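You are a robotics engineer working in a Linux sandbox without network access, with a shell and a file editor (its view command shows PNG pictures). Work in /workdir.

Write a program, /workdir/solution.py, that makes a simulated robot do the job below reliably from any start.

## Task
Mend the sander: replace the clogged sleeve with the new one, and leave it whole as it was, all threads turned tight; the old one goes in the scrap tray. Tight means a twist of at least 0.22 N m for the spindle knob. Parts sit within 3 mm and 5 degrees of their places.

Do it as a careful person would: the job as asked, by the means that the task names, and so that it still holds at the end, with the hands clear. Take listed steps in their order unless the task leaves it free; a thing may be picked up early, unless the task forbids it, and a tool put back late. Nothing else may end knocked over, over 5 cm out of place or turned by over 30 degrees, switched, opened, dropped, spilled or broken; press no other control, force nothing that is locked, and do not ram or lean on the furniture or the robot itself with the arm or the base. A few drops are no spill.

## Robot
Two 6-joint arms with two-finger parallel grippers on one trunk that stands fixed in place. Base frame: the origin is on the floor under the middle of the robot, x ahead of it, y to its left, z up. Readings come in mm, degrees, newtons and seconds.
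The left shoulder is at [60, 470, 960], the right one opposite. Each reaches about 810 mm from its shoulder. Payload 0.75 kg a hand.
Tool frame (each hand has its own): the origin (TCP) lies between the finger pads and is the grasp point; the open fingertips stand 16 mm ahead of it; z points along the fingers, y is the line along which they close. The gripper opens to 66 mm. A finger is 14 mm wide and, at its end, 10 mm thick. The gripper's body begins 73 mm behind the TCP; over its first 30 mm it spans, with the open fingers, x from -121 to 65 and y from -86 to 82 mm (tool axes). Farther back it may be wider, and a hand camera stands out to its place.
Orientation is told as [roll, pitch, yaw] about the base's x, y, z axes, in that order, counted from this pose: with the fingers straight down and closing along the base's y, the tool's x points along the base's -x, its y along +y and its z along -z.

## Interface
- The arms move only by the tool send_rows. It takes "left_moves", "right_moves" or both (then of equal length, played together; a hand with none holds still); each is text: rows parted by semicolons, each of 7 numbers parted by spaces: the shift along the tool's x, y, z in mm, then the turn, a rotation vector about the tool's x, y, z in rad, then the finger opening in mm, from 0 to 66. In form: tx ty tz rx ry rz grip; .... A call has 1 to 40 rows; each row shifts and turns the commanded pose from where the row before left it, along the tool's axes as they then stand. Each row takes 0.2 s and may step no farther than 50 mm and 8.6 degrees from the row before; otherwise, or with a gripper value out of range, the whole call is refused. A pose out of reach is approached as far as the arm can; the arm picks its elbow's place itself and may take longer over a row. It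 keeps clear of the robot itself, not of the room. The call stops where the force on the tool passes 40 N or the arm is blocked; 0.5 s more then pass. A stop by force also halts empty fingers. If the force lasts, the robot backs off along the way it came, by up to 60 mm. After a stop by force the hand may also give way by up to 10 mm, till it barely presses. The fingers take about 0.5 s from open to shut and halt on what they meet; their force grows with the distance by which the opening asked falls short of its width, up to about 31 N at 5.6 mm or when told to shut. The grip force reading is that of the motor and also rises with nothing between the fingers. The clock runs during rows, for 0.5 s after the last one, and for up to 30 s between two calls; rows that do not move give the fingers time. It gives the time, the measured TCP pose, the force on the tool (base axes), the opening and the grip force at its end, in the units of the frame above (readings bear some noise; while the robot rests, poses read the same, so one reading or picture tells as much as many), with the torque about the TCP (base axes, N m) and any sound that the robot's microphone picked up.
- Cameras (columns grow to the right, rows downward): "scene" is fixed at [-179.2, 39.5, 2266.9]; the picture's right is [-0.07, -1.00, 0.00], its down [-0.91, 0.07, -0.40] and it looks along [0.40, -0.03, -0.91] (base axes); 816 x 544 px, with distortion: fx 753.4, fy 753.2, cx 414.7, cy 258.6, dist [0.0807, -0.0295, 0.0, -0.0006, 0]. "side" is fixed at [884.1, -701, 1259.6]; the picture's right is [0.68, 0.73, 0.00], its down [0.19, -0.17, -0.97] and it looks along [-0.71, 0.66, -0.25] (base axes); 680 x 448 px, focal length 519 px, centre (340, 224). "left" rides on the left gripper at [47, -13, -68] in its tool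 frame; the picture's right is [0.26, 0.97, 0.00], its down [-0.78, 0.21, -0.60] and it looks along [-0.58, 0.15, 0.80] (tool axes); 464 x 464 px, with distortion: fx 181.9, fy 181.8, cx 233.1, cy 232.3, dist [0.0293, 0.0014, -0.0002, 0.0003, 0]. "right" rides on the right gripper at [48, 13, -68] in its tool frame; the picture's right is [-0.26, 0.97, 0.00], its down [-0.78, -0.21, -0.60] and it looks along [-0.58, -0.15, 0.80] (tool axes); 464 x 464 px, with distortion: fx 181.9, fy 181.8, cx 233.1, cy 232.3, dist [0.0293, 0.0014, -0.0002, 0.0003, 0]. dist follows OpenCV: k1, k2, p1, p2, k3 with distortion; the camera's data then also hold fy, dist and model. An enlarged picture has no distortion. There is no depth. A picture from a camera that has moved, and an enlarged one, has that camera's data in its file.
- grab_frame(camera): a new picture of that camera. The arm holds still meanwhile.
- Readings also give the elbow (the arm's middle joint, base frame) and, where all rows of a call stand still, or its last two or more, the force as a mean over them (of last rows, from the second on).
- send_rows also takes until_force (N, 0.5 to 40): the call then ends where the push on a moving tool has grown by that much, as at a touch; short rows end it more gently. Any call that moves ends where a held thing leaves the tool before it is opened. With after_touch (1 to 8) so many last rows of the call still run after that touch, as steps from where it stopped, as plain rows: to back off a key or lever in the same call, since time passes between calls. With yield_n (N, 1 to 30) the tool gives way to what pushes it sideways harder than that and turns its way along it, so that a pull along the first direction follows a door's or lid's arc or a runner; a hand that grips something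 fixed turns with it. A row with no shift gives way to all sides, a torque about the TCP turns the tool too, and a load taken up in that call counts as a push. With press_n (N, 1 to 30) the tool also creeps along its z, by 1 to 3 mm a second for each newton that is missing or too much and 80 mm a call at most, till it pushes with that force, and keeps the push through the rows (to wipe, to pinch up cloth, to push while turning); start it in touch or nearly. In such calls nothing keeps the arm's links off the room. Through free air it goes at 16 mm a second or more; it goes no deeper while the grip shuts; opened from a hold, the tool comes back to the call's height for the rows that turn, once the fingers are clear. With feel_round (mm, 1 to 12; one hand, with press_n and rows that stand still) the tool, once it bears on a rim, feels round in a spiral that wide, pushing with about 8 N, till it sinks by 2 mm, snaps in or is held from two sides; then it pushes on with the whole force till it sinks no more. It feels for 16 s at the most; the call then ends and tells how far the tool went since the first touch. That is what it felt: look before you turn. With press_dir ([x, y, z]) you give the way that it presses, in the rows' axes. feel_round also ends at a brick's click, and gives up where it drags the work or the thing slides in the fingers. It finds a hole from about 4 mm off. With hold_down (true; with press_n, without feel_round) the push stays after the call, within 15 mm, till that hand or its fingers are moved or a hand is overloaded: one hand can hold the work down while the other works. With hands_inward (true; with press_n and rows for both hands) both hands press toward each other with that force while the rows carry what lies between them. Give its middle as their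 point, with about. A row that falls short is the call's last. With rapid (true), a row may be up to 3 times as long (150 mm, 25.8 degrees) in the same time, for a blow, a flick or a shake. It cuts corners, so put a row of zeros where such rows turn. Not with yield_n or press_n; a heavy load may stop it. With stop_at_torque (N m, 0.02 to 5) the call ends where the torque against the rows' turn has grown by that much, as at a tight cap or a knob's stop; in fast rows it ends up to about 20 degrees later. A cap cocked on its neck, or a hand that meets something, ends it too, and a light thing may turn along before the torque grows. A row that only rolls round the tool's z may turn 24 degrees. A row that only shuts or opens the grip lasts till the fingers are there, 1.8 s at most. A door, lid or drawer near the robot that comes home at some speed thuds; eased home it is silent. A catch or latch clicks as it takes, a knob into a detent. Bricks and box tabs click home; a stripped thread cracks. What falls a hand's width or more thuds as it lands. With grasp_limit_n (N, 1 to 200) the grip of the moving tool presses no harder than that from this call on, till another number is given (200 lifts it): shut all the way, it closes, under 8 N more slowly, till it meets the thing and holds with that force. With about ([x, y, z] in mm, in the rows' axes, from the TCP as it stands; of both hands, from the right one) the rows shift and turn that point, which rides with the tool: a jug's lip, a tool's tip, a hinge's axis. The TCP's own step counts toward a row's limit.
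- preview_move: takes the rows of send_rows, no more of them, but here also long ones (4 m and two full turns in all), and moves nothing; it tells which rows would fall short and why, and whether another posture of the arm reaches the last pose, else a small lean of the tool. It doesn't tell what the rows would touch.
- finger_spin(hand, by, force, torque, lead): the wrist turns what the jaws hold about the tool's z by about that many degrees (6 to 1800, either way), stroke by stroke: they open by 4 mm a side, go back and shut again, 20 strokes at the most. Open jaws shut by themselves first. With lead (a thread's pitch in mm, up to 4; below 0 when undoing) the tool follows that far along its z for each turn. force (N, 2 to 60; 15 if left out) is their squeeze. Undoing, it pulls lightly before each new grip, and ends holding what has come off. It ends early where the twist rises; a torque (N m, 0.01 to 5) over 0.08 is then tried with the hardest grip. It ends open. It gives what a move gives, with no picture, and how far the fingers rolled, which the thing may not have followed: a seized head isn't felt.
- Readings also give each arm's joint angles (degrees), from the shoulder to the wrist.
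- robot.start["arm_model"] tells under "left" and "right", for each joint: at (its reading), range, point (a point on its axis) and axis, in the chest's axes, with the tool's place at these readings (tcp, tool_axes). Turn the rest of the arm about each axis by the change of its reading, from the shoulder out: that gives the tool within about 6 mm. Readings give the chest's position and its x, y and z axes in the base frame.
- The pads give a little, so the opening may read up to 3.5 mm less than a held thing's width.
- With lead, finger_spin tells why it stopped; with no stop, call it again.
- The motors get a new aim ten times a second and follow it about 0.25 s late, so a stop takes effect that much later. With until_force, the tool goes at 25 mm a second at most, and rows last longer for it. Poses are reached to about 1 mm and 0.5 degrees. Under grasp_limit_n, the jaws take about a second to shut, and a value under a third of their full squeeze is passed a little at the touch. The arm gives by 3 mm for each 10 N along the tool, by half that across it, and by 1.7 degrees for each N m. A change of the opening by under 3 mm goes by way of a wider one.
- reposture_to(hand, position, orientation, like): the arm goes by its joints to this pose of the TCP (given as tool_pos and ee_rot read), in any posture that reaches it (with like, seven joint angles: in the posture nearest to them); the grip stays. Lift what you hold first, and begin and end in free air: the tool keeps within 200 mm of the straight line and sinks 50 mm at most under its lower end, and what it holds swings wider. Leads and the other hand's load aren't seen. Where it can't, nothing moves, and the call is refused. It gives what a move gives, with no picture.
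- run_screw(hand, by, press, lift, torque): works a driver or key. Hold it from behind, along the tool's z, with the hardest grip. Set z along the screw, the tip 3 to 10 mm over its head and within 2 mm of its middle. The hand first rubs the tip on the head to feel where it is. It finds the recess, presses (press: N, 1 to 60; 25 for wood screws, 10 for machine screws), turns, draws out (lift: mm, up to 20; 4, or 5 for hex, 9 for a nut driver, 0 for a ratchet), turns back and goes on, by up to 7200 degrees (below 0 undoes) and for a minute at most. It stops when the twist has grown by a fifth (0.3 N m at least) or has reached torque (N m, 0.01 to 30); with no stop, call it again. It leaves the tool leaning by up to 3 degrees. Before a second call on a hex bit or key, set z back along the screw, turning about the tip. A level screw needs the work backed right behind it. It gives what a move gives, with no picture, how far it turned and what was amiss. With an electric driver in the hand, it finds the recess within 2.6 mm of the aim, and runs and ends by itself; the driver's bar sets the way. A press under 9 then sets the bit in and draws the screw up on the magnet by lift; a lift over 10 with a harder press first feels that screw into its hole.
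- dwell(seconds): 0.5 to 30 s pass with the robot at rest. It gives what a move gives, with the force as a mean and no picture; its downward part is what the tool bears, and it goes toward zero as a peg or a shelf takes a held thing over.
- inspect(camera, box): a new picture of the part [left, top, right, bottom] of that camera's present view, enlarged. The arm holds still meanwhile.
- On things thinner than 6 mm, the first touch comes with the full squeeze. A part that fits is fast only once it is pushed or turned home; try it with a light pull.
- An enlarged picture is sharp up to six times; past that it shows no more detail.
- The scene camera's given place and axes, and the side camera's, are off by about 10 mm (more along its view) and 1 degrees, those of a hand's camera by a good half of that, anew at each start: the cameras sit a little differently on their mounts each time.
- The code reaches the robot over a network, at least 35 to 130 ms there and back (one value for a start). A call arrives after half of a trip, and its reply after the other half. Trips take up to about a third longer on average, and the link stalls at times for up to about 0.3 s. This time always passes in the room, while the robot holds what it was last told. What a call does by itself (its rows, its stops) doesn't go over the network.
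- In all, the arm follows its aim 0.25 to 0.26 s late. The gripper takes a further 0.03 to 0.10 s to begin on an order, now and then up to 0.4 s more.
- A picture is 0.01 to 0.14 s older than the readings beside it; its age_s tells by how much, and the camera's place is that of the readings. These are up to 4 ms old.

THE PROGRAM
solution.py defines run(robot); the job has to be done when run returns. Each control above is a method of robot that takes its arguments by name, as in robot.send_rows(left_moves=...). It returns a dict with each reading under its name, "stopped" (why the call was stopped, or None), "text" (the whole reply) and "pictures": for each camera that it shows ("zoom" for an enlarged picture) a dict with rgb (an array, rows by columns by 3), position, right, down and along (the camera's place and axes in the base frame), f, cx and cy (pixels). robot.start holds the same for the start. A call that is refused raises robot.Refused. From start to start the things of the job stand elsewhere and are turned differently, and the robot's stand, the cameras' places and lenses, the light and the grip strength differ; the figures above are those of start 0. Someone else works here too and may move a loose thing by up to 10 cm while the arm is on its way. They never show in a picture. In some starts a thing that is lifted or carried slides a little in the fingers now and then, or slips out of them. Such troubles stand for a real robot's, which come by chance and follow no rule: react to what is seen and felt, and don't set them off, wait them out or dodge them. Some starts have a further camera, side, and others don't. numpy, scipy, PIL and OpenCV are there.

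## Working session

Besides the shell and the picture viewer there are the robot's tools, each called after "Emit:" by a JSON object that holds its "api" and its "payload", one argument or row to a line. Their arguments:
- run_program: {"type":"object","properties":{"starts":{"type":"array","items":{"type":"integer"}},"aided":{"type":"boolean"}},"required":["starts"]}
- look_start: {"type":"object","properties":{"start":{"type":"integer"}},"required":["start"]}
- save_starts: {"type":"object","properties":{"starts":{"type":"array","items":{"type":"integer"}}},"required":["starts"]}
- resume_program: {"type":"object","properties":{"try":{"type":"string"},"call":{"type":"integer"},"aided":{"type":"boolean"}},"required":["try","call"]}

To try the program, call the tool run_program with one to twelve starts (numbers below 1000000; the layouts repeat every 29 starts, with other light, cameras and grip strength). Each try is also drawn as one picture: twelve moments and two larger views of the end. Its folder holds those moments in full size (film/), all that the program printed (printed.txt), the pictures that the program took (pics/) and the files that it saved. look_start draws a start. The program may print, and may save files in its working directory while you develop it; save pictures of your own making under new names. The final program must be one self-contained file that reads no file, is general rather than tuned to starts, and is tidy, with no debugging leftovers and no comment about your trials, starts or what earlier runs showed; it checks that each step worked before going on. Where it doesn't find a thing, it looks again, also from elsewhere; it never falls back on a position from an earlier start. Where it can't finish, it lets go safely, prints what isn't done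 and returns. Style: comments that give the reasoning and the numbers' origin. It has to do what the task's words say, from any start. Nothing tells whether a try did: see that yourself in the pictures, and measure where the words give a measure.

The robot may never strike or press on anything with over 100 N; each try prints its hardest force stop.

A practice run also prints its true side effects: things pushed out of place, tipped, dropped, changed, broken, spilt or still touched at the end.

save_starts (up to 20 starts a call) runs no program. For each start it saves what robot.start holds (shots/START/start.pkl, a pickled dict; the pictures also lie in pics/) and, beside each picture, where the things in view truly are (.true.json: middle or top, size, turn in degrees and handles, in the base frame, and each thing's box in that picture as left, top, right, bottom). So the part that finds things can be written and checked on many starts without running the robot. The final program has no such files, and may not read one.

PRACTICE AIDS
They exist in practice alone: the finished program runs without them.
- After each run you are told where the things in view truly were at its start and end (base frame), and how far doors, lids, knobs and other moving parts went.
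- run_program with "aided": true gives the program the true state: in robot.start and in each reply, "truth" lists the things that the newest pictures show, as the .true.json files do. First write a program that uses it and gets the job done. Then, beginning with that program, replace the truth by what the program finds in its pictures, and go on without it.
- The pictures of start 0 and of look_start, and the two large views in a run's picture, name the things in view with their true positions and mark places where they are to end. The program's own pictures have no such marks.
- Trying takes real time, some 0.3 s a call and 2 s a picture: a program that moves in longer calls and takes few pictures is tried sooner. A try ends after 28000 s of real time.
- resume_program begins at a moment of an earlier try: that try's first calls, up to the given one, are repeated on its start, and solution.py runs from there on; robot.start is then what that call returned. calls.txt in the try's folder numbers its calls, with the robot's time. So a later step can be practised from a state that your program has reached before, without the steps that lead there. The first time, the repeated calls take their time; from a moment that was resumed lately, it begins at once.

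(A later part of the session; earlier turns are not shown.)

```bash
cd /workdir && cat src/c_arm.py
```

```text
# ---------------------------------------------------------------- arms

UPPER_ARM, FOREARM, HAND = np.array([59.55, 0, 300]), 300, 199.7
DOWN = np.diag([-1.0, 1.0, -1.0])
TIP = np.array([FINGER_X, 0, 16])
WIDE = 66
IMPOSSIBLE = 1000
REST = rad([0, -19, 91, 0, 109, 0])
STRAIGHTEST = rad(28)


def forward(joints):
    """The tool's pose, from the shoulder."""
    axes = about_z(joints[0]) @ about_y(joints[1])
    place = axes @ UPPER_ARM
    axes = axes @ about_y(joints[2])
    place = place + FOREARM * axes[:, 2]
    axes = axes @ about_z(joints[3]) @ about_y(joints[4]) @ about_z(joints[5])
    return pose(place + HAND * axes[:, 2], axes)


def inverse(tool):
    """The joints for a tool pose, with the elbow up and the wrist bent down."""
    wrist, upper = tool[:3, 3] - HAND * tool[:3, 2], norm(UPPER_ARM)
    kink = np.arctan2(UPPER_ARM[0], UPPER_ARM[2])
    bend = np.arccos(np.clip((wrist @ wrist - upper ** 2 - FOREARM ** 2) / (2 * upper * FOREARM), -1, 1))
    rise = np.arctan2(norm(wrist[:2]), wrist[2]) - np.arctan2(FOREARM * np.sin(bend), upper + FOREARM * np.cos(bend))
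    m = (about_z(heading(wrist)) @ about_y(rise + bend)).T @ tool[:3, :3]
    return np.array([heading(wrist), rise - kink, bend + kink,
                     np.arctan2(m[1, 2], m[0, 2]), np.arccos(np.clip(m[2, 2], -1, 1)), np.arctan2(m[2, 1], -m[2, 0])])


def hand_axes(towards, tilt):
    """The tool's axes when the fingers lean forward from the vertical by tilt degrees."""
    return about_z(towards) @ about_y(-rad(tilt)) @ DOWN


def hand_pose(tip, axes):
    """The tool with its fingertips at this place."""
    return pose(np.asarray(tip, float) - axes @ TIP, axes)


def upward(tool):
    """The steepest way up that keeps between the fingers."""
    return unit(UP - tool[2, 1] * tool[:3, 1])


def hand_points(opening):
    """Points on the fingers and on the box that holds the gripper's body, in the tool frame."""
    points = []
    for back in np.linspace(0, 89, 12):
        sides = opening / 2 + np.array([0, max(10, 1.1 + 0.47 * back)])
        points.append(lattice(FINGER_X + np.linspace(-7 - 0.36 * back, 7 + 0.18 * back, 4), np.r_[sides, -sides], [16 - back]))
    return np.vstack(points + [lattice(np.linspace(-121, 65, 16), np.linspace(-86, 86, 15), [-73, -103])])


class Camera:
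    def __init__(self, robot, name):
        self.robot, self.name = robot, name
        self.lens = View(robot.start["pictures"][name])

    def look(self, points=None):
        """A picture, enlarged as far as it can be and still hold these points (in the camera's frame)."""
        if points is None:
            return View(self.robot.grab_frame(camera=self.name)["pictures"][self.name])
        size = self.lens.size
        at = np.clip(self.lens.pixels(points), 0, size)
        low, high = at.min(0), at.max(0)
        extent = (size * np.clip(((high - low + 24) / size).max(), 0.24, 1)).astype(int)
        corner = np.clip((low + high - extent) / 2, 0, size - extent).astype(int)
        return View(self.robot.inspect(camera=self.name, box=np.r_[corner, corner + extent].tolist())["pictures"]["zoom"])


class Arm:
    """One arm with its camera. All poses that it takes and gives are in the sander's frame."""

    def __init__(self, robot, hand):
        self.robot, self.hand = robot, hand
        self.side = 1 if hand == "left" else -1
        self.base = pose([60, 470 * self.side, 960])
        self.sander = pose()
        self.zero, self.patch, self.sightings = np.zeros(6), np.zeros(6), []
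        self.opening, self.held, self.grasp, self.up = WIDE, None, None, UP
        self.read(robot.start)
        self.aim = self.joints.copy()
        self.eye = Camera(robot, hand)
        s = self.side
        self.mount = pose([47.55 + FINGER_X / 2, -12.55 * s, -68.5], Rotation.from_matrix(
            [[0.2559 * s, -0.7758, -0.5768], [0.9667, 0.2053 * s, 0.1527 * s], [0, -0.5967, 0.8025]]).as_matrix())

    def read(self, reply):
        a, s = rad(reply[self.hand + "_joint angles"]), -self.side
        self.joints = np.array([s * a[0], a[1], a[3], s * a[4], a[5], s * a[6]])
        self.gap = reply[self.hand + "_finger_gap"]
        self.force = self.sander[:3, :3].T @ reply[self.hand + "_wrist_force"]
        self.twist = float(np.array(reply[self.hand + "_ft_torque"]) @ forward(self.joints)[:3, 2])
        self.stopped = reply.get("stopped")

    # ------------------------------------------------------------ where the hand truly is

    def tool_at(self, joints):
        tool = inv(self.sander) @ self.base @ forward(joints + self.zero)
        return pose(tool[:3, 3] + self.patch[:3], turn(self.patch[3:]) @ tool[:3, :3])

    def joints_for(self, goal):
        tool = pose(goal[:3, 3] - self.patch[:3], turn(-self.patch[3:]) @ goal[:3, :3])
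        return inverse(inv(self.base) @ self.sander @ tool) - self.zero

    @property
    def tool(self):
        return self.tool_at(self.joints)

    @property
    def camera(self):
        return self.tool @ self.mount

    @property
    def footing(self):
        """In the tool frame, what the held part will stand on."""
        return self.grasp @ self.held.shape.footing(self.up)

    @property
    def carried(self):
        """Where the foot of the held part is."""
        return (self.tool @ self.footing)[:3, 3]

    @property
    def shoulder(self):
        return (inv(self.sander) @ self.base)[:3, 3]

    def towards(self, place):
        """The heading from the shoulder to a place."""
        return heading(place - self.shoulder)

    def sighted(self, tool):
        """Takes in where the camera has found the tool to be."""
        self.sightings = [s for s in self.sightings if abs(s[0] - self.joints).max() > rad(4)] + [(self.joints, tool)]
        start = np.r_[self.sander[:3, 3], turn_of(self.sander)[2], self.zero]

        def unpack(x):
            self.sander, self.zero, self.patch = pose(x[:3], about_z(x[3])), x[4:], np.zeros(6)

        def error(joints, seen):
            told = self.tool_at(joints)
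            return np.r_[seen[:3, 3] - told[:3, 3], turn_of(seen @ inv(told))]

        def misses(x):
            unpack(x)
            scale = np.r_[1, 1, 1, rad([0.4] * 3)]
            return np.concatenate([error(*s) / scale for s in self.sightings] + [self.zero / rad([1, 2, 2, 3, 3, 2])])

        unpack(least_squares(misses, start, loss="soft_l1", f_scale=2, x_scale=[1] * 3 + [0.003] * 7, max_nfev=6).x)
        self.patch = error(self.joints, tool)

    def look(self, points=None):
        return self.eye.look(None if points is None else apply(inv(self.camera), points))

    def strain(self, tool):
        """How badly a pose suits the joints: a stretched elbow, a straight or twisted wrist, a joint near its end."""
        q = deg(self.joints_for(tool))
        if q[2] < deg(STRAIGHTEST) or not 18 < q[4] < 122 or max(abs(q[3]), abs(q[5])) > 165:
            return IMPOSSIBLE
        excess = np.array([45 - q[2], q[1] - 60, 30 - q[4], q[4] - 115, abs(q[5]) - 150])
        return (np.maximum(excess, 0) ** 2).sum() / 25 + (q[3] / 40) ** 2 + (q[5] / 45) ** 2

    def reachable(self, goal):
        """The goal, leaned about the TCP as far as it takes to keep the elbow from stretching."""
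        home = self.shoulder - goal[:3, 3]
        axis = unit(np.cross(-goal[:3, 2], home))
        for angle in rad(np.arange(0, 45, 0.5)):
            leaned = pose(goal[:3, 3], turn(axis * angle) @ goal[:3, :3])
            if self.joints_for(leaned)[2] > STRAIGHTEST:
                break
        return leaned

    def way(self, start, goal, shares):
        """Poses along a straight line. They turn as the joints would, so that no joint is led past its end."""
        first, last = self.joints_for(start), self.joints_for(goal)
        return [self.reachable(pose((1 - k) * start[:3, 3] + k * goal[:3, 3], self.tool_at((1 - k) * first + k * last)[:3, :3]))
                for k in shares]

    # ------------------------------------------------------------ moving

    def send(self, steps, **options):
        for k in range(0, len(steps), 40):
            text = ";".join("%.3f %.3f %.3f %.5f %.5f %.5f %.1f" % (*x, self.opening) for x in steps[k:k + 40])
            self.read(self.robot.send_rows(**{self.hand + "_moves": text}, **options))
            if self.stopped:
                break

    def follow(self, path):
        """Leads the joints along a path, keeping the lag that they now have behind their aim. Sag and
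        friction make up a few degrees of it; more than 7 would only wind the arm up against something."""
        lag, steps = np.clip(self.aim - self.joints, -rad(7), rad(7)), []
        for joints in path:
            whole = step_of(inv(forward(self.aim)) @ forward(joints + lag))
            count = int(max(norm(whole[:3]) / 45, deg(norm(whole[3:])) / 8)) + 1
            aims = [forward(aim) for aim in np.linspace(self.aim, joints + lag, count + 1)]
            steps += [step_of(inv(a) @ b) for a, b in zip(aims, aims[1:])]
            self.aim = joints + lag
        self.send(steps)
        if self.stopped:
            self.aim = self.joints + lag
            raise Mishap("the %s arm was stopped (%s)" % (self.hand, self.stopped))

    def move(self, goal, pace=25):
        """Along a straight line, easing in and out; pace is the mean length of a row."""
        start, goal = self.tool, self.reachable(goal)
        turned = deg(abs(self.joints_for(goal) - self.joints).max())
        count = int(max(norm((goal - start)[:3, 3]) / pace, turned / 5)) + 1
        shares = (1 - np.cos(np.pi * np.arange(1, count + 1) / count)) / 2
        self.follow([self.joints_for(tool) for tool in self.way(start, goal, shares)])

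    def miss(self, goal, point=TIP):
        """How far a point of the hand is from its goal: across, in height, and the turn in degrees."""
        off = apply(self.tool, point) - apply(goal, point)
        return np.array([norm(off[:2]), abs(off[2]), deg(norm(turn_of(inv(goal) @ self.tool)))])

    def settle(self, goal, within=(3, 4, 2), point=TIP, tries=8):
        """The joints stick and sag, so each move is followed by others that make up what is missing."""
        goal = self.reachable(goal)
        for _ in range(tries):
            if (self.miss(goal, point) < within).all():
                return True
            self.move(goal)
        return (self.miss(goal, point) < within).all()

    def grip(self, opening, squeeze=200):
        self.opening = min(opening, WIDE)
        self.send([np.zeros(6)], grasp_limit_n=squeeze)

    def roll(self, degrees, stride=23.5, **options):
        """Turns the last joint alone, clockwise as the hand sees it. Gives the degrees turned."""
        count, before = int(np.ceil(abs(degrees) / stride)), self.joints[5]
        self.send([np.r_[0, 0, 0, 0, 0, rad(degrees) / count]] * count, **options)
        self.aim[5] = self.joints[5] if self.stopped else self.aim[5] + rad(degrees)
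        return deg(self.joints[5] - before)
```

```bash
cd /workdir && sed -n 1,350p src/d_job.py
```

```text
# ---------------------------------------------------------------- the job

SEAT = {SLEEVE: 0, WASHER: 77, COLLAR: 86, KNOB: 100}
ENTRY = {SLEEVE: DRUM_TOP, WASHER: STUD_TOP, COLLAR: STUD_TOP, KNOB: STUD_TOP}
SPOT = {SLEEVE: (-63, -63, 0), WASHER: (-63, 63, 0), COLLAR: (-72, -2, 0), KNOB: (6, 72, 0)}
WAIST = {SLEEVE: 51, WASHER: 4.5, COLLAR: 8, KNOB: 13}
SQUEEZE = {SLEEVE: 10, WASHER: 200, COLLAR: 200, KNOB: 200}
PITCH, THREAD, TWIST = 1.25, 7.4, 0.42
STIFFNESS = 0.7
CLEAR = STUD_TOP + 16
HOVER = 18
FLATTEST = 62
SPINDLE, TABLE, TRAY = "spindle", "table", "tray"


class Part:
    """A thing and where it was last seen; doubt is how many mm that may be off."""

    def __init__(self, name, shape, mounted=True):
        self.name, self.shape, self.mounted = name, shape, mounted
        self.pose = pose([0, 0, SEAT[shape]]) if mounted else None
        self.doubt = 6

    @property
    def place(self):
        return self.pose[:3, 3]

    @property
    def middle(self):
        return apply(self.pose, UP * self.shape.height / 2)

    @property
    def heights(self):
        return apply(self.pose, self.shape.hull)[:, 2]

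    @property
    def stands(self):
        return lean(self.pose) < 10

    @property
    def over_spindle(self):
        return norm(self.middle[:2]) < 30

    @property
    def opening(self):
        return min(WIDE, 2 * self.shape.radius + 16)

    def corners(self, margin):
        return apply(self.pose, cage(self.shape.radius + margin, -margin, self.shape.height + margin))


class Job:
    def __init__(self, robot):
        self.left, self.right, self.scene = Arm(robot, "left"), Arm(robot, "right"), Camera(robot, "scene")
        self.old, self.new = Part("clogged sleeve", SLEEVE), Part("new sleeve", SLEEVE, False)
        self.washer, self.collar, self.knob = Part("washer", WASHER), Part("collar", COLLAR), Part("knob", KNOB)
        self.parts = [self.old, self.washer, self.collar, self.knob, self.new]
        self.tray = Part("scrap tray", SCRAP_TRAY, False)
        self.at_work, self.overview, self.twist = self.left, None, 0

    # ------------------------------------------------------------ looking

    def stack(self):
        """The sander with all that is on its spindle, as pieces of one outline."""
        return [(SANDER, pose())] + [(KNOB_BULK, pose([0, 0, part.place[2]])) if part is self.knob else
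                                     (part.shape, pose([0, 0, SEAT[part.shape]])) for part in self.parts if part.mounted]

    def things(self, spared):
        """The shapes and poses of the sander and of all else whose place is known."""
        for arm in (self.left, self.right):
            if arm.held:
                arm.held.pose = arm.tool @ arm.grasp
        return [(SANDER, pose())] * (SANDER not in spared) + [
            (part.shape, part.pose) for part in self.parts + [self.tray] if part not in spared and part.pose is not None]

    def blockers(self, camera, spared):
        """All that may stand in a camera's way, in its frame."""
        fingers = [(Fingers(arm.gap), arm.tool) for arm in (self.left, self.right)]
        return [(shape, inv(camera) @ at) for shape, at in self.things(spared + [self.tray]) + fingers]

    def sight(self, arm, view, closer=None, doubt=None):
        """Finds the hand's true pose from the sander. Doubt is how many degrees it may be off."""
        spared = [SANDER] + [part for part in self.parts if part.mounted]
        outline, expected = Outline(view, self.stack(), self.blockers(arm.camera, spared)), inv(arm.camera)
        spread, fits = np.r_[4, 4, 4, rad([1] * 3)], []
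        if doubt is None:
            fits.append(outline.fit(expected, spread, lattice(*[span(6, 1.5)] * 3, [0], [0], [0]), leads=2))
        if not fits or fits[0][1] < 0.8:
            fits.append(find_sander(outline, expected, doubt or 5))
        placed, share, count = max(fits, key=lambda fit: fit[1] * np.sqrt(fit[2]))
        if share < 0.65 or count < 40:
            return False
        if closer:
            placed = outline.refine(placed, placed, spread, closer=closer)[0]
        arm.sighted(inv(arm.mount @ placed))
        return True

    def locate(self, arm, view, part, expected, shifts, tilts=(0,), yaw=12):
        """A part's pose near the expected one, or None. The search is about the part's top, which shows
        best; it tilts the part about the line between the fingers, the only way a held part can turn."""
        frame = expected @ upright([0, 0, part.shape.height], heading((inv(expected) @ arm.tool)[:3, 1]) - np.pi / 2)
        outline = Outline(view, [(part.shape, inv(frame) @ expected)], self.blockers(arm.camera, [part]))
        yaw = yaw if part.shape is KNOB else 0
        steps = lattice(*[span(far, 1.5) for far in shifts], [0], rad(tilts), rad(span(yaw, 6)))
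        play = 1.5 if lean(expected) < 10 else 4
        spread = np.r_[np.maximum(shifts, 2), rad([play, max(play, *tilts), yaw + 0.01])]
        placed, share, count = outline.fit(inv(arm.camera) @ frame, spread, steps)
        return arm.camera @ placed @ inv(frame) @ expected if share > 0.68 and count >= 20 else None

    def spot(self, arm, view, part):
        """Finds a part that rests near where it is thought to be."""
        expected = upright(part.place, yaw_of(part.pose)) if lean(part.pose) < 4 else part.pose
        shifts = (part.doubt, part.doubt, max(3, part.doubt / 2) if part.stands else part.doubt)
        found = self.locate(arm, view, part, expected, shifts, yaw=36)
        if found is not None:
            part.pose, part.doubt = found, 6
        return found is not None

    def check_grasp(self, arm, view):
        """Finds how the held part now lies in the fingers, which it may have slid in."""
        part = arm.held
        for shifts, tilts in (((3, 1.5, 3), span(4, 2)), ((9, 1.5, 9), span(15, 3)), ((15, 0, part.shape.height / 3), span(28, 4))):
            found = self.locate(arm, view, part, arm.tool @ arm.grasp, shifts, tilts)
            if found is not None:
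                part.pose, arm.grasp = found, inv(arm.tool) @ found
                return True
        return False

    def watch(self, arm, part):
        """Looks at the sander and, closer, at a part, and brings the poses of hand and part up to date."""
        if part is arm.held:
            if arm.gap < 2 * part.shape.radius - 8:
                raise Mishap("the %s has left the fingers" % part.name)
            part.pose = arm.tool @ arm.grasp
        close = arm.look(part.corners(part.doubt))
        if norm(arm.tool[:2, 3]) < 200:
            self.sight(arm, arm.look(), close)
        if not (self.check_grasp(arm, close) if part is arm.held else self.spot(arm, close, part)):
            raise Mishap("the %s is not where it should be" % part.name)

    def survey(self):
        """Finds the sander from the scene camera; if the arms hide it, they swing outward."""
        for outward in (0, 20, 40):
            for arm in (self.left, self.right) if outward else ():
                arm.settle(arm.tool_at(REST + [rad(outward) * arm.side, 0, 0, 0, 0, 0]), (20, 20, 10))
            for eye in (self.scene, self.left.eye, self.right.eye):
                view = eye.look()
                placed = survey_sander(Outline(view, self.stack()))
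                if placed is not None:
                    sander = view.told @ placed
                    self.left.sander = self.right.sander = upright(sander[:3, 3], yaw_of(sander))
                    self.overview = inv(sander) @ self.scene.lens.told
                    return
        raise Trouble("the sander is nowhere to be seen")

    def take_bearings(self, arm):
        """Brings a hand near the sander for the first time, and lets it learn where it is."""
        towards = arm.towards([0, 0, 0])
        for back, height, tilt in ((90, 180, 18), (150, 190, 22), (120, 210, 28), (50, 175, 24)):
            back += max(0, norm(arm.shoulder[:2]) - 560)
            self.travel(arm, hand_pose(about_z(towards) @ [-back, 0, height], hand_axes(towards, tilt)), (8, 8, 3))
            view = arm.look()
            mount, share = find_fingers(view, arm.gap, arm.mount)
            if share > 0.6:
                arm.mount = mount
                if self.sight(arm, view, doubt=12):
                    return
        raise Trouble("the %s camera does not find the sander" % arm.hand)

    def viewpoints(self, arm, around):
        """Cameras, with their poses, from which to look for something; arms move as the list goes on."""
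        if arm.sightings and arm is self.at_work:
            self.sight(arm, arm.look())
            yield arm.eye, arm.camera
        self.rest(self.at_work)
        yield self.scene, self.overview
        for arm in (arm, self.right if arm is self.left else self.left):
            self.call_up(arm)
            for aside in rad([0, 40, -40]):
                towards = arm.towards(around) + aside
                views = [hand_pose(np.r_[around[:2], 150] - back * about_z(towards)[:, 0], hand_axes(towards, 15))
                         for back in (40, 90, 140, 190, 240)]
                self.travel(arm, min(views, key=arm.strain), (10, 10, 5))
                self.sight(arm, arm.look())
                yield arm.eye, arm.camera

    def guesses(self, part, last, eye, camera):
        """Groups of poses that a lost part may have, each small enough for one enlarged picture:
        back on the spindle, at a red patch if it is a sleeve, or on a tile near its last place."""
        shape, tiles = part.shape, []
        if last is not None and norm(last[:2]) < 100:
            slid = [upright(UP * z, rad(yaw)) for z in np.arange(SEAT[shape], ENTRY[shape] + 1, 3.5)
                    for yaw in range(0, 72 if shape is KNOB else 1, 18)]
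            # A sleeve can also hang on the stud, leaning over the drum's edge.
            cocked = [pose(UP * 104, about_z(rad(towards)) @ about_y(rad(tilt))) @ pose([0.7 * tilt, 0, -32])
                      for tilt in (8, 17, 26) for towards in range(0, 360, 20) if shape is SLEEVE]
            yield slid + cocked
        if shape is SLEEVE:
            wide = eye.look()
            places = [wide.on_plane(camera, blob.mean(0), BENCH + 35)[:2] for blob in wide.blobs(RED)]
            tiles += [place for place in places if 100 < norm(place) < 600][:6]
        if last is not None:
            tiles += list(last[:2] + sorted(lattice(*[span(6 * CELL if eye is self.scene else 3 * CELL, 3 * CELL)] * 2), key=norm))
        for tile in tiles:
            cells = [(*cell, z) for cell in tile + lattice(*[span(CELL, CELL)] * 2) for z in (0, BENCH)
                     if (abs(cell).max() < Table.HALF + 15 if z == 0 else abs(cell).max() > Table.HALF - 20)]
            yield [shifted(rest, cell) for cell in cells for rest in shape.rests]

    def search(self, arm, part):
        """Looks for a part whose place is not known, or no longer is."""
        known, last = part.pose, None if part.pose is None else part.middle
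        part.pose, part.mounted = None, False
        try:
            for eye, camera in self.viewpoints(arm, arm.shoulder / 3 if last is None else last):
                blockers = self.blockers(camera, [])
                for guesses in self.guesses(part, last, eye, camera):
                    middles = np.array([apply(inv(camera) @ guess, UP * part.shape.height / 2) for guess in guesses])
                    if not eye.lens.sees(middles, [], 0).any():
                        continue
                    reach = CELL / 2 + norm([part.shape.radius, part.shape.height / 2])
                    view = eye.look(np.vstack([middles + [x, y, 0] for x, y in lattice(*[(-reach, reach)] * 2)]))
                    for found in scan(view, camera, part.shape, blockers, guesses):
                        if self.plausible(part, found, view, camera):
                            known, part.doubt = found, 18
                            return
        finally:
            part.pose = known
        raise Trouble("the %s is nowhere to be seen" % part.name)

    def plausible(self, part, found, view, camera):
        """A find must not lie in another part, and a sleeve's waist must have its colour: red when new."""
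        middle = apply(found, UP * part.shape.height / 2)
        for other in self.parts:
            if other.pose is not None and not other.mounted and norm(other.middle - middle) < 0.4 * (other.shape.height + part.shape.height):
                return False
        if part.shape is not SLEEVE:
            return True
        way = heading(apply(inv(found), camera[:3, 3]))
        a, z = lattice(way + rad(span(40, 10)), [25, 35, 45]).T
        waist = view.pixels(apply(inv(camera) @ found, rows(SLEEVE.radius * np.cos(a), SLEEVE.radius * np.sin(a), z)))
        return (sample(view.shows(RED).astype(np.float32), waist).mean() > 0.35) == (part is self.new)

    def find_tray(self):
        for eye, camera in self.viewpoints(self.right, self.right.shoulder / 2):
            self.tray.pose = find_tray(eye.look(), camera)
            if self.tray.pose is not None:
                return
        raise Trouble("the scrap tray is nowhere to be seen")

    # ------------------------------------------------------------ planning

    def room(self, points, spared=(), tips=0):
        """How near these points come to each known thing. The first `tips` may be near table and bench."""
        upper = points[tips:]
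        table = np.hypot(norm(np.maximum(abs(upper[:, :2]) - Table.HALF, 0), axis=1), np.maximum(upper[:, 2], 0)).min()
        return np.array([table, upper[:, 2].min() - BENCH] + [shape.distance(apply(inv(at), points)) for shape, at in self.things(spared)])

    def awkwardness(self, arm, part, tool, place):
        """The cost of holding a part with its foot at a place, the tool in this pose, and of lifting it from there."""
        on_spindle = norm(place[:2]) < 30
        cost = arm.strain(tool) + arm.strain(shifted(tool, UP * (CLEAR - place[2] if on_spindle else HOVER + 20)))
        if cost >= IMPOSSIBLE or on_spindle and part.stands:
            return cost
        points = apply(tool, hand_points(part.opening))
        room = self.room(points, [part], 32 if place[2] > -20 else 0)
        room[1] = points[32:, 2].min() - BENCH
        # Nothing is known of what stands on the bench behind the sander, so the hand had better keep out.
        ahead = arm.sander[0, :3]
        behind = max((points[points[:, 2] < CLEAR] @ ahead).max(initial=0) - max(place @ ahead + 40, 140), 0)
        return cost + (np.maximum(20 - room, 0) ** 2).sum() / 9 + (behind / 25) ** 2 + IMPOSSIBLE * (room.min() < 3)

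    def grips(self, part, tilt):
        """Tool poses all round a part, tilted from its axis by so many degrees. The fingertips pass its waist
        by 7 mm, as far as what it lies on lets them; the star is taken across its flats."""
        waist, floor = apply(part.pose, UP * WAIST[part.shape]), part.heights.min()
        for towards in rad(np.arange(0, 360, 36 if part.shape is KNOB else 10)):
            axes = part.pose[:3, :3] @ hand_axes(towards, tilt)
            if abs(axes[2, 1]) < np.sin(rad(26)) and -axes[2, 2] > np.cos(rad(FLATTEST + 2)):
                tip, up = waist + 7 * axes[:, 2], upward(axes)
                lowest = floor + 1 + 6 * abs(axes[2, 0]) + part.opening / 2 * abs(axes[2, 1])
                if lowest < waist[2] + 2.5:
                    yield hand_pose(tip + up * max(0, lowest - tip[2]) / up[2], axes)

    def stances(self, part, grasp, destination):
        """The directions of a part that may point up where it is put down, each with a cost. A fallen part
        is stood up, on either end if it is round. The hand cannot turn a knob over in one go, but far
        enough for it to topple onto its hub. Failing that, a part is first moved as it lies."""
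        back = -grasp[2, :3]
        axis = UP if part.shape is KNOB or back[2] > 0 else -UP
        angle = deg(np.arccos(back @ axis))
        if angle < FLATTEST + 1:
            yield axis, ((angle - 20) / 10) ** 2
        elif part.shape is KNOB and angle < FLATTEST + 68:
            yield turn(unit(np.cross(back, axis)) * rad(FLATTEST)) @ back, angle
        if not part.stands and norm(part.middle - destination) > 60:
            yield part.pose[2, :3], 0 if destination[2] < -20 else 400

    def carry_pose(self, footing, place, towards):
        """The tool's pose that stands a part, so held, at a place, the hand heading as told."""
        return upright(place, towards + np.pi / 2 - heading(inv(footing)[:3, 1])) @ inv(footing)

    def best_heading(self, arm, part, footing, place):
        """The least cost of holding a part at a place, and the heading that has it."""
        return min((self.awkwardness(arm, part, self.carry_pose(footing, place, towards), place), towards)
                   for towards in arm.towards(place) + rad(np.arange(0, 360, 10)))

    def plan(self, arm, part, destination):
        """The best grip: its cost, the part's pose in the tool frame, and the part's direction that is to point
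        up. The tilt must suit the destination too; steep grips are the surest, leaning ones reach the farthest."""
        foot, plans = np.r_[part.middle[:2], part.heights.min()], [(IMPOSSIBLE, None, None)]
        tilts = np.arange(20, 161, 6)
        for tilt in tilts if part.stands else np.r_[tilts, -tilts]:
            grips = [(self.awkwardness(arm, part, grip, foot) + (grip[2, 1] / 0.2) ** 2, grip) for grip in self.grips(part, tilt)]
            cost, grip = min(grips, key=lambda grip: grip[0], default=(IMPOSSIBLE, None))
            if cost < IMPOSSIBLE:
                grasp = inv(grip) @ part.pose
                for up, extra in self.stances(part, grasp, destination):
                    later = self.best_heading(arm, part, grasp @ part.shape.footing(up), destination)[0]
                    plans.append((cost + extra + later, grasp, up))
        return min(plans, key=lambda plan: plan[0])

    # ------------------------------------------------------------ moving about

    def travel(self, arm, goal, within=(3, 4, 2)):
        """Goes up, across and down, no higher than it takes to pass everything by 14 mm."""
        start, body = arm.tool, hand_points(arm.opening or arm.gap)
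        if arm.held:
            body = np.vstack([body, apply(arm.grasp, arm.held.shape.hull)])
        if (arm.miss(goal)[[0, 2]] > [12, 8]).any():
            lows = [apply(end, body)[:, 2].min() for end in (start, goal)]
            shares = np.linspace(0, 1, int(arm.miss(goal) @ [1 / 12, 0, 1 / 8]) + 4)
            for height in np.arange(min(*lows, CLEAR), CLEAR + 90, 8):
                first, last = [arm.reachable(shifted(end, UP * max(0, height - low))) for end, low in zip((start, goal), lows)]
                if all(self.room(apply(tool, body), [arm.held]).min() > 14 for tool in arm.way(first, last, shares)):
                    break
            if first[2, 3] > start[2, 3] + 3:
                arm.settle(first, (6, 4, 4))
            arm.settle(last, (6, 6, 4))
        if not arm.settle(goal, within) and (arm.miss(arm.reachable(goal)) > [15, 15, 8]).any():
            raise Mishap("the %s arm does not get where it is sent" % arm.hand)

    def rest(self, arm):
        if abs(arm.joints - REST).max() > rad(10):
            self.travel(arm, arm.tool_at(REST), (20, 20, 10))

    def call_up(self, arm):
        """Makes an arm ready for work at the sander; there is room there for one only."""
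        self.rest(self.right if arm is self.left else self.left)
```

```bash
cd /workdir && sed -n 351,700p src/d_job.py
```

```text
        self.at_work = arm
        if not arm.sightings:
            self.take_bearings(arm)

    def rise(self, arm, start, by, up=UP):
        """Up from a pose, in stretches short enough to make up for the joints' drift."""
        for _ in range(int(by / 15) + 8):
            done = (arm.tool - start)[:3, 3] @ up
            if done > by - 4:
                return
            arm.move(shifted(start, up * min(by, done + (10 if done < 8 else 22))), pace=8)
            if arm.force[2] < -20:
                break
        raise Mishap("the %s arm cannot lift" % arm.hand)

    def lower(self, arm, height, towards, over=None, stride=4.0, push=7):
        """Lowers the held part, over a place or else as the spindle guides it, to a height or till it is
        borne with `push` newtons, which are then taken off again. Gives the height reached."""
        free, lag = min(arm.force[2], 3), 0
        while arm.force[2] - free < push and lag < 15 + push / STIFFNESS and arm.carried[2] > height + 0.7:
            before = arm.carried
            by = min(stride, before[2] - height + 1)
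            aside = before[:2] + 0.4 * (arm.force - np.clip(arm.force, -2.5, 2.5))[:2] if over is None else over[:2]
            arm.move(self.carry_pose(arm.footing, [*aside, before[2] - by], towards))
            lag = max(0, lag + by - (before - arm.carried)[2])
        reached, load = arm.carried[2], arm.force[2] - free
        if load > 5:
            arm.move(shifted(arm.tool, UP * min(lag, (load - 2) / STIFFNESS)))
        return reached

    # ------------------------------------------------------------ picking and placing

    def headroom(self, part, tool):
        """How far the fingertips must rise from this pose to be over the part."""
        return max(part.heights.max() - apply(tool, TIP)[2], 0) / upward(tool)[2]

    def pick(self, arm, part, destination):
        for height, within in ((22, (3, 4, 2)), (12, (5, 10, 3))):
            cost, grasp, arm.up = self.plan(arm, part, destination)
            if cost >= IMPOSSIBLE:
                raise Mishap("the %s cannot be reached" % part.name)
            goal = part.pose @ inv(grasp)
            up, above = upward(goal), self.headroom(part, goal)
            self.travel(arm, shifted(goal, up * (above + height)), within)
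            if height > 12:
                if abs(arm.opening - part.opening) > 3:
                    arm.grip(part.opening)
                self.watch(arm, part)
        arm.settle(shifted(goal, up * (above + 4)), (1.5, 3, 1.5))
        self.watch(arm, part)
        goal = part.pose @ inv(grasp)
        arm.settle(shifted(goal, up * 4), (1.5, 2.5, 1.5))
        arm.settle(goal, (1.2, 4 if part.shape is SLEEVE else 1.3, 1.5))
        arm.grip(0, SQUEEZE[part.shape])
        if not -5 < arm.gap - 2 * part.shape.radius < 1:
            raise Mishap("the fingers did not close on the %s" % part.name)
        arm.held, arm.grasp, part.mounted = part, inv(arm.tool) @ part.pose, False
        self.rise(arm, arm.tool, CLEAR - part.heights.min() if part.over_spindle else HOVER + 2)
        self.watch(arm, part)

    def release(self, arm):
        """Lets go, centres the fingers again, since they spring aside when freed, and draws them off."""
        part, start = arm.held, arm.tool
        part.pose = start @ arm.grasp
        if part.shape is not KNOB and part.pose[2, 2] < -0.9:
            part.pose = part.pose @ part.shape.footing(-UP)
        arm.grip(part.opening)
        arm.held = arm.grasp = None
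        arm.settle(shifted(start, UP * 2), (2.5, 8, 3), tries=3)
        self.rise(arm, start, self.headroom(part, start) + 20, upward(start))

    def hover(self, arm, place, height):
        """Brings the held part over a place and checks the grasp. Gives the hand's heading."""
        cost, towards = self.best_heading(arm, arm.held, arm.footing, place)
        self.travel(arm, self.carry_pose(arm.footing, place + UP * height, towards))
        self.watch(arm, arm.held)
        return towards

    def put_down(self, arm, place, doubt):
        """Stands the held part on a surface whose height is known to within doubt."""
        part = arm.held
        towards = self.hover(arm, place, doubt + HOVER)
        arm.settle(self.carry_pose(arm.footing, place + UP * (doubt + 6), towards), (2, 3, 1.5))
        for push in (7, 12):
            if self.lower(arm, place[2] - doubt, towards, place, push=push) < place[2] + doubt + 1.5:
                self.release(arm)
                return self.watch(arm, part)
        raise Mishap("the %s found no footing" % part.name)

    def scrap(self, arm):
        """Far from the sander the arm may be centimetres off, and someone may have moved the tray,
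        so the hand's own camera has the last word on where its middle is."""
        tray = self.tray
        for _ in range(4):
            self.hover(arm, tray.place, TRAY_HEIGHT + 30)
            tray.pose = fit_tray(arm.look(), arm.camera, self.blockers(arm.camera, []), tray.place)
            if tray.pose is None:
                break
            if norm((tray.place - arm.carried)[:2]) < 15:
                return self.put_down(arm, tray.place, 16)
        raise Mishap("the scrap tray is not under the hand")

    def feel_in(self, arm, entry, towards):
        """Steers the held part's bore onto the spindle. Where it lands on the end instead, it is slid
        about with a light push: first to where the pictures put the middle, then in a spiral round that."""
        free = min(arm.force[2], 3)
        for k in range(24):
            height, load = arm.carried[2], arm.force[2] - free
            if height < entry - 3.5:
                return True
            if k % 4 == 3:
                self.watch(arm, arm.held)
            aside = about_z(1.1 * k) @ [np.clip((k - 9) / 8, 0, 1.5), 0, 0]
            arm.move(self.carry_pose(arm.footing, aside + UP * (arm.carried[2] - np.clip((6 - load) / 1.5, -3, 2.5)), towards))
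        return False

    def thread_on(self, arm):
        """Lowers the held part over the stud or the drum, down to its seat."""
        part = arm.held
        entry, seat = ENTRY[part.shape], SEAT[part.shape] + (THREAD if part.shape is KNOB else 0)
        towards = self.best_heading(arm, part, arm.footing, UP * seat)[1]
        self.travel(arm, self.carry_pose(arm.footing, CLEAR * UP, towards))
        for height, within in ((entry + 11, (1.5, 3, 1)), (entry + 5, (0.8, 2, 1))):
            self.watch(arm, part)
            arm.settle(self.carry_pose(arm.footing, height * UP, towards), within, arm.footing[:3, 3])
        self.watch(arm, part)
        if not self.feel_in(arm, entry, towards):
            raise Mishap("the %s does not go on" % part.name)
        for push in (7, 11, 15):
            self.lower(arm, seat, towards, stride=8 if part.shape is SLEEVE else 5, push=push)
            self.watch(arm, part)
            if part.place[2] < seat + 1.5:
                self.release(arm)
                part.pose = upright([0, 0, seat], yaw_of(part.pose))
                return self.watch(arm, part)
        raise Mishap("the %s does not go down" % part.name)

    def whereabouts(self, part):
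        """Which of the three kinds of place the part is at, if any."""
        if part is self.at_work.held or part.pose is None:
            return None
        if part.stands and norm(part.place[:2]) < 3 and part.place[2] < SEAT[part.shape] + 2.5 + THREAD * (part.shape is KNOB):
            return SPINDLE
        if self.tray.pose is not None and part.heights.min() < BENCH + 24:
            if abs(apply(inv(self.tray.pose), part.middle)[:2]).max() < TRAY_WIDTH / 2 - 15:
                return TRAY
        return TABLE if part.stands and norm(part.place - SPOT[part.shape]) < 12 else None

    def next_stop(self, arm, part, goal):
        """The left arm serves the spindle and the right one the tray; all else goes by way of the table.
        The right arm reaches only the sleeves' spot there, which is free while a small part is under way."""
        if arm is self.right:
            return self.tray.place if goal is TRAY else np.array(SPOT[SLEEVE], float)
        return UP * SEAT[part.shape] if goal is SPINDLE and part.stands else np.array(SPOT[part.shape], float)

    def fetch(self, part, goal):
        """Picks a part up, with the arm on its side of the bench or the one that serves its goal, if that can."""
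        if part is self.knob and part.mounted:
            self.unscrew()
        right_first = part.middle[1] < 0 if part.middle[2] < -20 else goal is TRAY and not part.over_spindle
        for arm in (self.right, self.left) if right_first else (self.left, self.right):
            destination = self.next_stop(arm, part, goal)
            if self.plan(arm, part, destination)[0] < IMPOSSIBLE:
                self.call_up(arm)
                return self.pick(arm, part, destination)
        raise Trouble("neither arm can take the %s" % part.name)

    def carry(self, part, goal):
        """Takes a part one leg of its way."""
        if goal is TRAY and self.tray.pose is None:
            self.find_tray()
        if part is not self.at_work.held:
            self.fetch(part, goal)
        arm = self.at_work
        destination, usual = self.next_stop(arm, part, goal), arm.up[2] > 0.99 and arm.footing[0, 2] < 0
        if destination[2] < -20:
            self.scrap(arm)
        elif norm(destination[:2]) > 0:
            self.put_down(arm, destination, 1 if usual else 8)
        elif usual and self.best_heading(arm, part, arm.footing, destination)[0] < IMPOSSIBLE:
            self.thread_on(arm)
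        else:
            self.put_down(arm, np.array(SPOT[part.shape], float), 8)

    def let_go(self, arm):
        """Sets the held part down by touch alone: down the spindle if it is on it, else on the table."""
        part = arm.held
        part.pose = arm.tool @ arm.grasp
        if part.over_spindle and part.place[2] < ENTRY[part.shape] - 3:
            self.lower(arm, SEAT[part.shape], heading(arm.tool[:3, 1]) - np.pi / 2)
        else:
            place = self.next_stop(arm, part, TABLE)
            towards = self.best_heading(arm, part, arm.footing, place)[1]
            self.rise(arm, arm.tool, 40)
            self.travel(arm, self.carry_pose(arm.footing, place + 40 * UP, towards))
            self.lower(arm, -10, towards, place)
        self.release(arm)

    def recover(self, part):
        """After a mishap: draws back, and finds out whether the part is still held or where it is."""
        arm = self.at_work
        if arm.held:
            arm.grip(0, SQUEEZE[part.shape])
            part.pose = arm.tool @ arm.grasp
            if arm.gap < 2 * part.shape.radius - 8:
                arm.held = arm.grasp = None
            elif not part.over_spindle or part.place[2] > ENTRY[part.shape] - 3:
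                self.rise(arm, arm.tool, 20)
                if self.check_grasp(arm, arm.look(part.corners(20))):
                    return
        if arm.held:
            self.let_go(arm)
        elif arm.gap > 8 and arm.opening < part.opening - 3:
            arm.grip(part.opening)
        self.rise(arm, arm.tool, np.clip(CLEAR + 20 - apply(arm.tool, TIP)[2], 10, 110), upward(arm.tool))
        arm.grip(WIDE)
        self.search(arm, part)

    def persist(self, part, act, done):
        """Repeats an act on a part till it is seen to be done, taking stock after each mishap."""
        upset = False
        for _ in range(10):
            try:
                if upset:
                    self.recover(part)
                upset, part.mounted = False, self.whereabouts(part) is SPINDLE
                if done():
                    return
                act()
            except Mishap as mishap:
                print("Trying again:", mishap)
                upset = True
        raise Trouble("too many mishaps with the %s" % part.name)

    def bring(self, part, goal):
        self.persist(part, lambda: self.carry(part, goal), lambda: self.whereabouts(part) is goal)

    # ------------------------------------------------------------ the knob

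    def knob_pose(self, roll):
        """The tool over the knob, as upright as the arm reaches, with the TCP in the star's middle."""
        arm, place = self.left, UP * (self.knob.place[2] + 12)
        return arm.reachable(pose(place, hand_axes(arm.towards(place), 0))) @ upright([0, 0, 0], rad(roll))

    def reach_for_knob(self):
        arm, knob = self.left, self.knob
        self.call_up(arm)
        towards = arm.towards([0, 0, 0])
        self.travel(arm, hand_pose(UP * (knob.place[2] + 42), hand_axes(towards, 18)))
        arm.grip(56)
        self.watch(arm, knob)
        arm.settle(hand_pose(UP * (knob.place[2] + 18), hand_axes(towards, 12)), (2, 3, 2))
        self.watch(arm, knob)
        arm.settle(self.knob_pose(0), (1.5, 3, 1.5))
        self.watch(arm, knob)

    def take_knob(self, roll):
        """Rolls the open hand to about this angle, so that the fingers meet the star's least width, and grips."""
        arm = self.left
        roll += (deg(arm.towards([0, 0, 0]) - yaw_of(self.knob.pose)) - roll + 18) % 36 - 18
        arm.roll(deg(arm.joints_for(self.knob_pose(roll))[5] - arm.joints[5]))
        arm.settle(self.knob_pose(roll), (1.5, 3, 2), np.zeros(3), 4)
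        arm.grip(0, SQUEEZE[KNOB])
        if not 33 < arm.gap < 41:
            raise Mishap("the fingers did not close on the knob")

    def stroke(self, degrees, **options):
        turned = self.left.roll(degrees, **options)
        self.knob.pose = upright(self.knob.place + UP * -PITCH * turned / 360, yaw_of(self.knob.pose) - rad(turned))
        return turned

    def free_knob(self):
        """Opens the fingers and measures the knob's height over its seat."""
        self.left.grip(54)
        self.watch(self.left, self.knob)
        return self.knob.place[2] - SEAT[KNOB]

    def leave_knob(self):
        arm = self.left
        arm.roll(-deg(arm.joints[5]))
        arm.settle(hand_pose(UP * (self.knob.place[2] + 36), hand_axes(arm.towards([0, 0, 0]), 18)))

    def unscrew(self):
        """Turns the knob back till it has stopped rising for two strokes: it then lies loose on the stud."""
        self.reach_for_knob()
        heights = []
        while len(heights) < 3 or heights[-1] - heights[-3] > 0.7 or heights[-1] < THREAD - 1.5:
            if len(heights) > 16:
                raise Trouble("the knob does not come loose")
            self.take_knob(144)
            self.stroke(-288)
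            heights.append(self.free_knob())
        self.leave_knob()

    def wrench(self, drag):
        """Turns the seated knob on in small steps. Gives the twist reached, less the wrist's own drag."""
        arm = self.left
        for _ in range(30):
            self.stroke(2)
            if -arm.twist - drag > TWIST or arm.joints[5] > rad(168):
                break
        return -arm.twist - drag

    def screw_down(self):
        arm = self.left
        self.bring(self.knob, SPINDLE)
        self.reach_for_knob()
        height, drags, twist = self.knob.place[2] - SEAT[KNOB], [0.05], 0
        for _ in range(16):
            self.take_knob(-144)
            if height > THREAD - 1.5:
                arm.move(shifted(arm.tool, -5 * UP))
            self.stroke(280, stride=18 if height > 1.8 else 6, stop_at_torque=0.25 if height > 1.8 else 0.15)
            if arm.stopped:
                twist = self.wrench(np.median(drags))
            else:
                drags.append(-arm.twist)
            height = self.free_knob()
            if twist > TWIST:
                break
        self.leave_knob()
        if twist < TWIST or height > 1.2:
            raise Trouble("the knob stands %.1f mm over its seat with a twist of %.2f N m" % (height, twist))
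        self.twist = twist

    def tighten(self):
        self.persist(self.knob, self.screw_down, lambda: self.twist >= TWIST)
```

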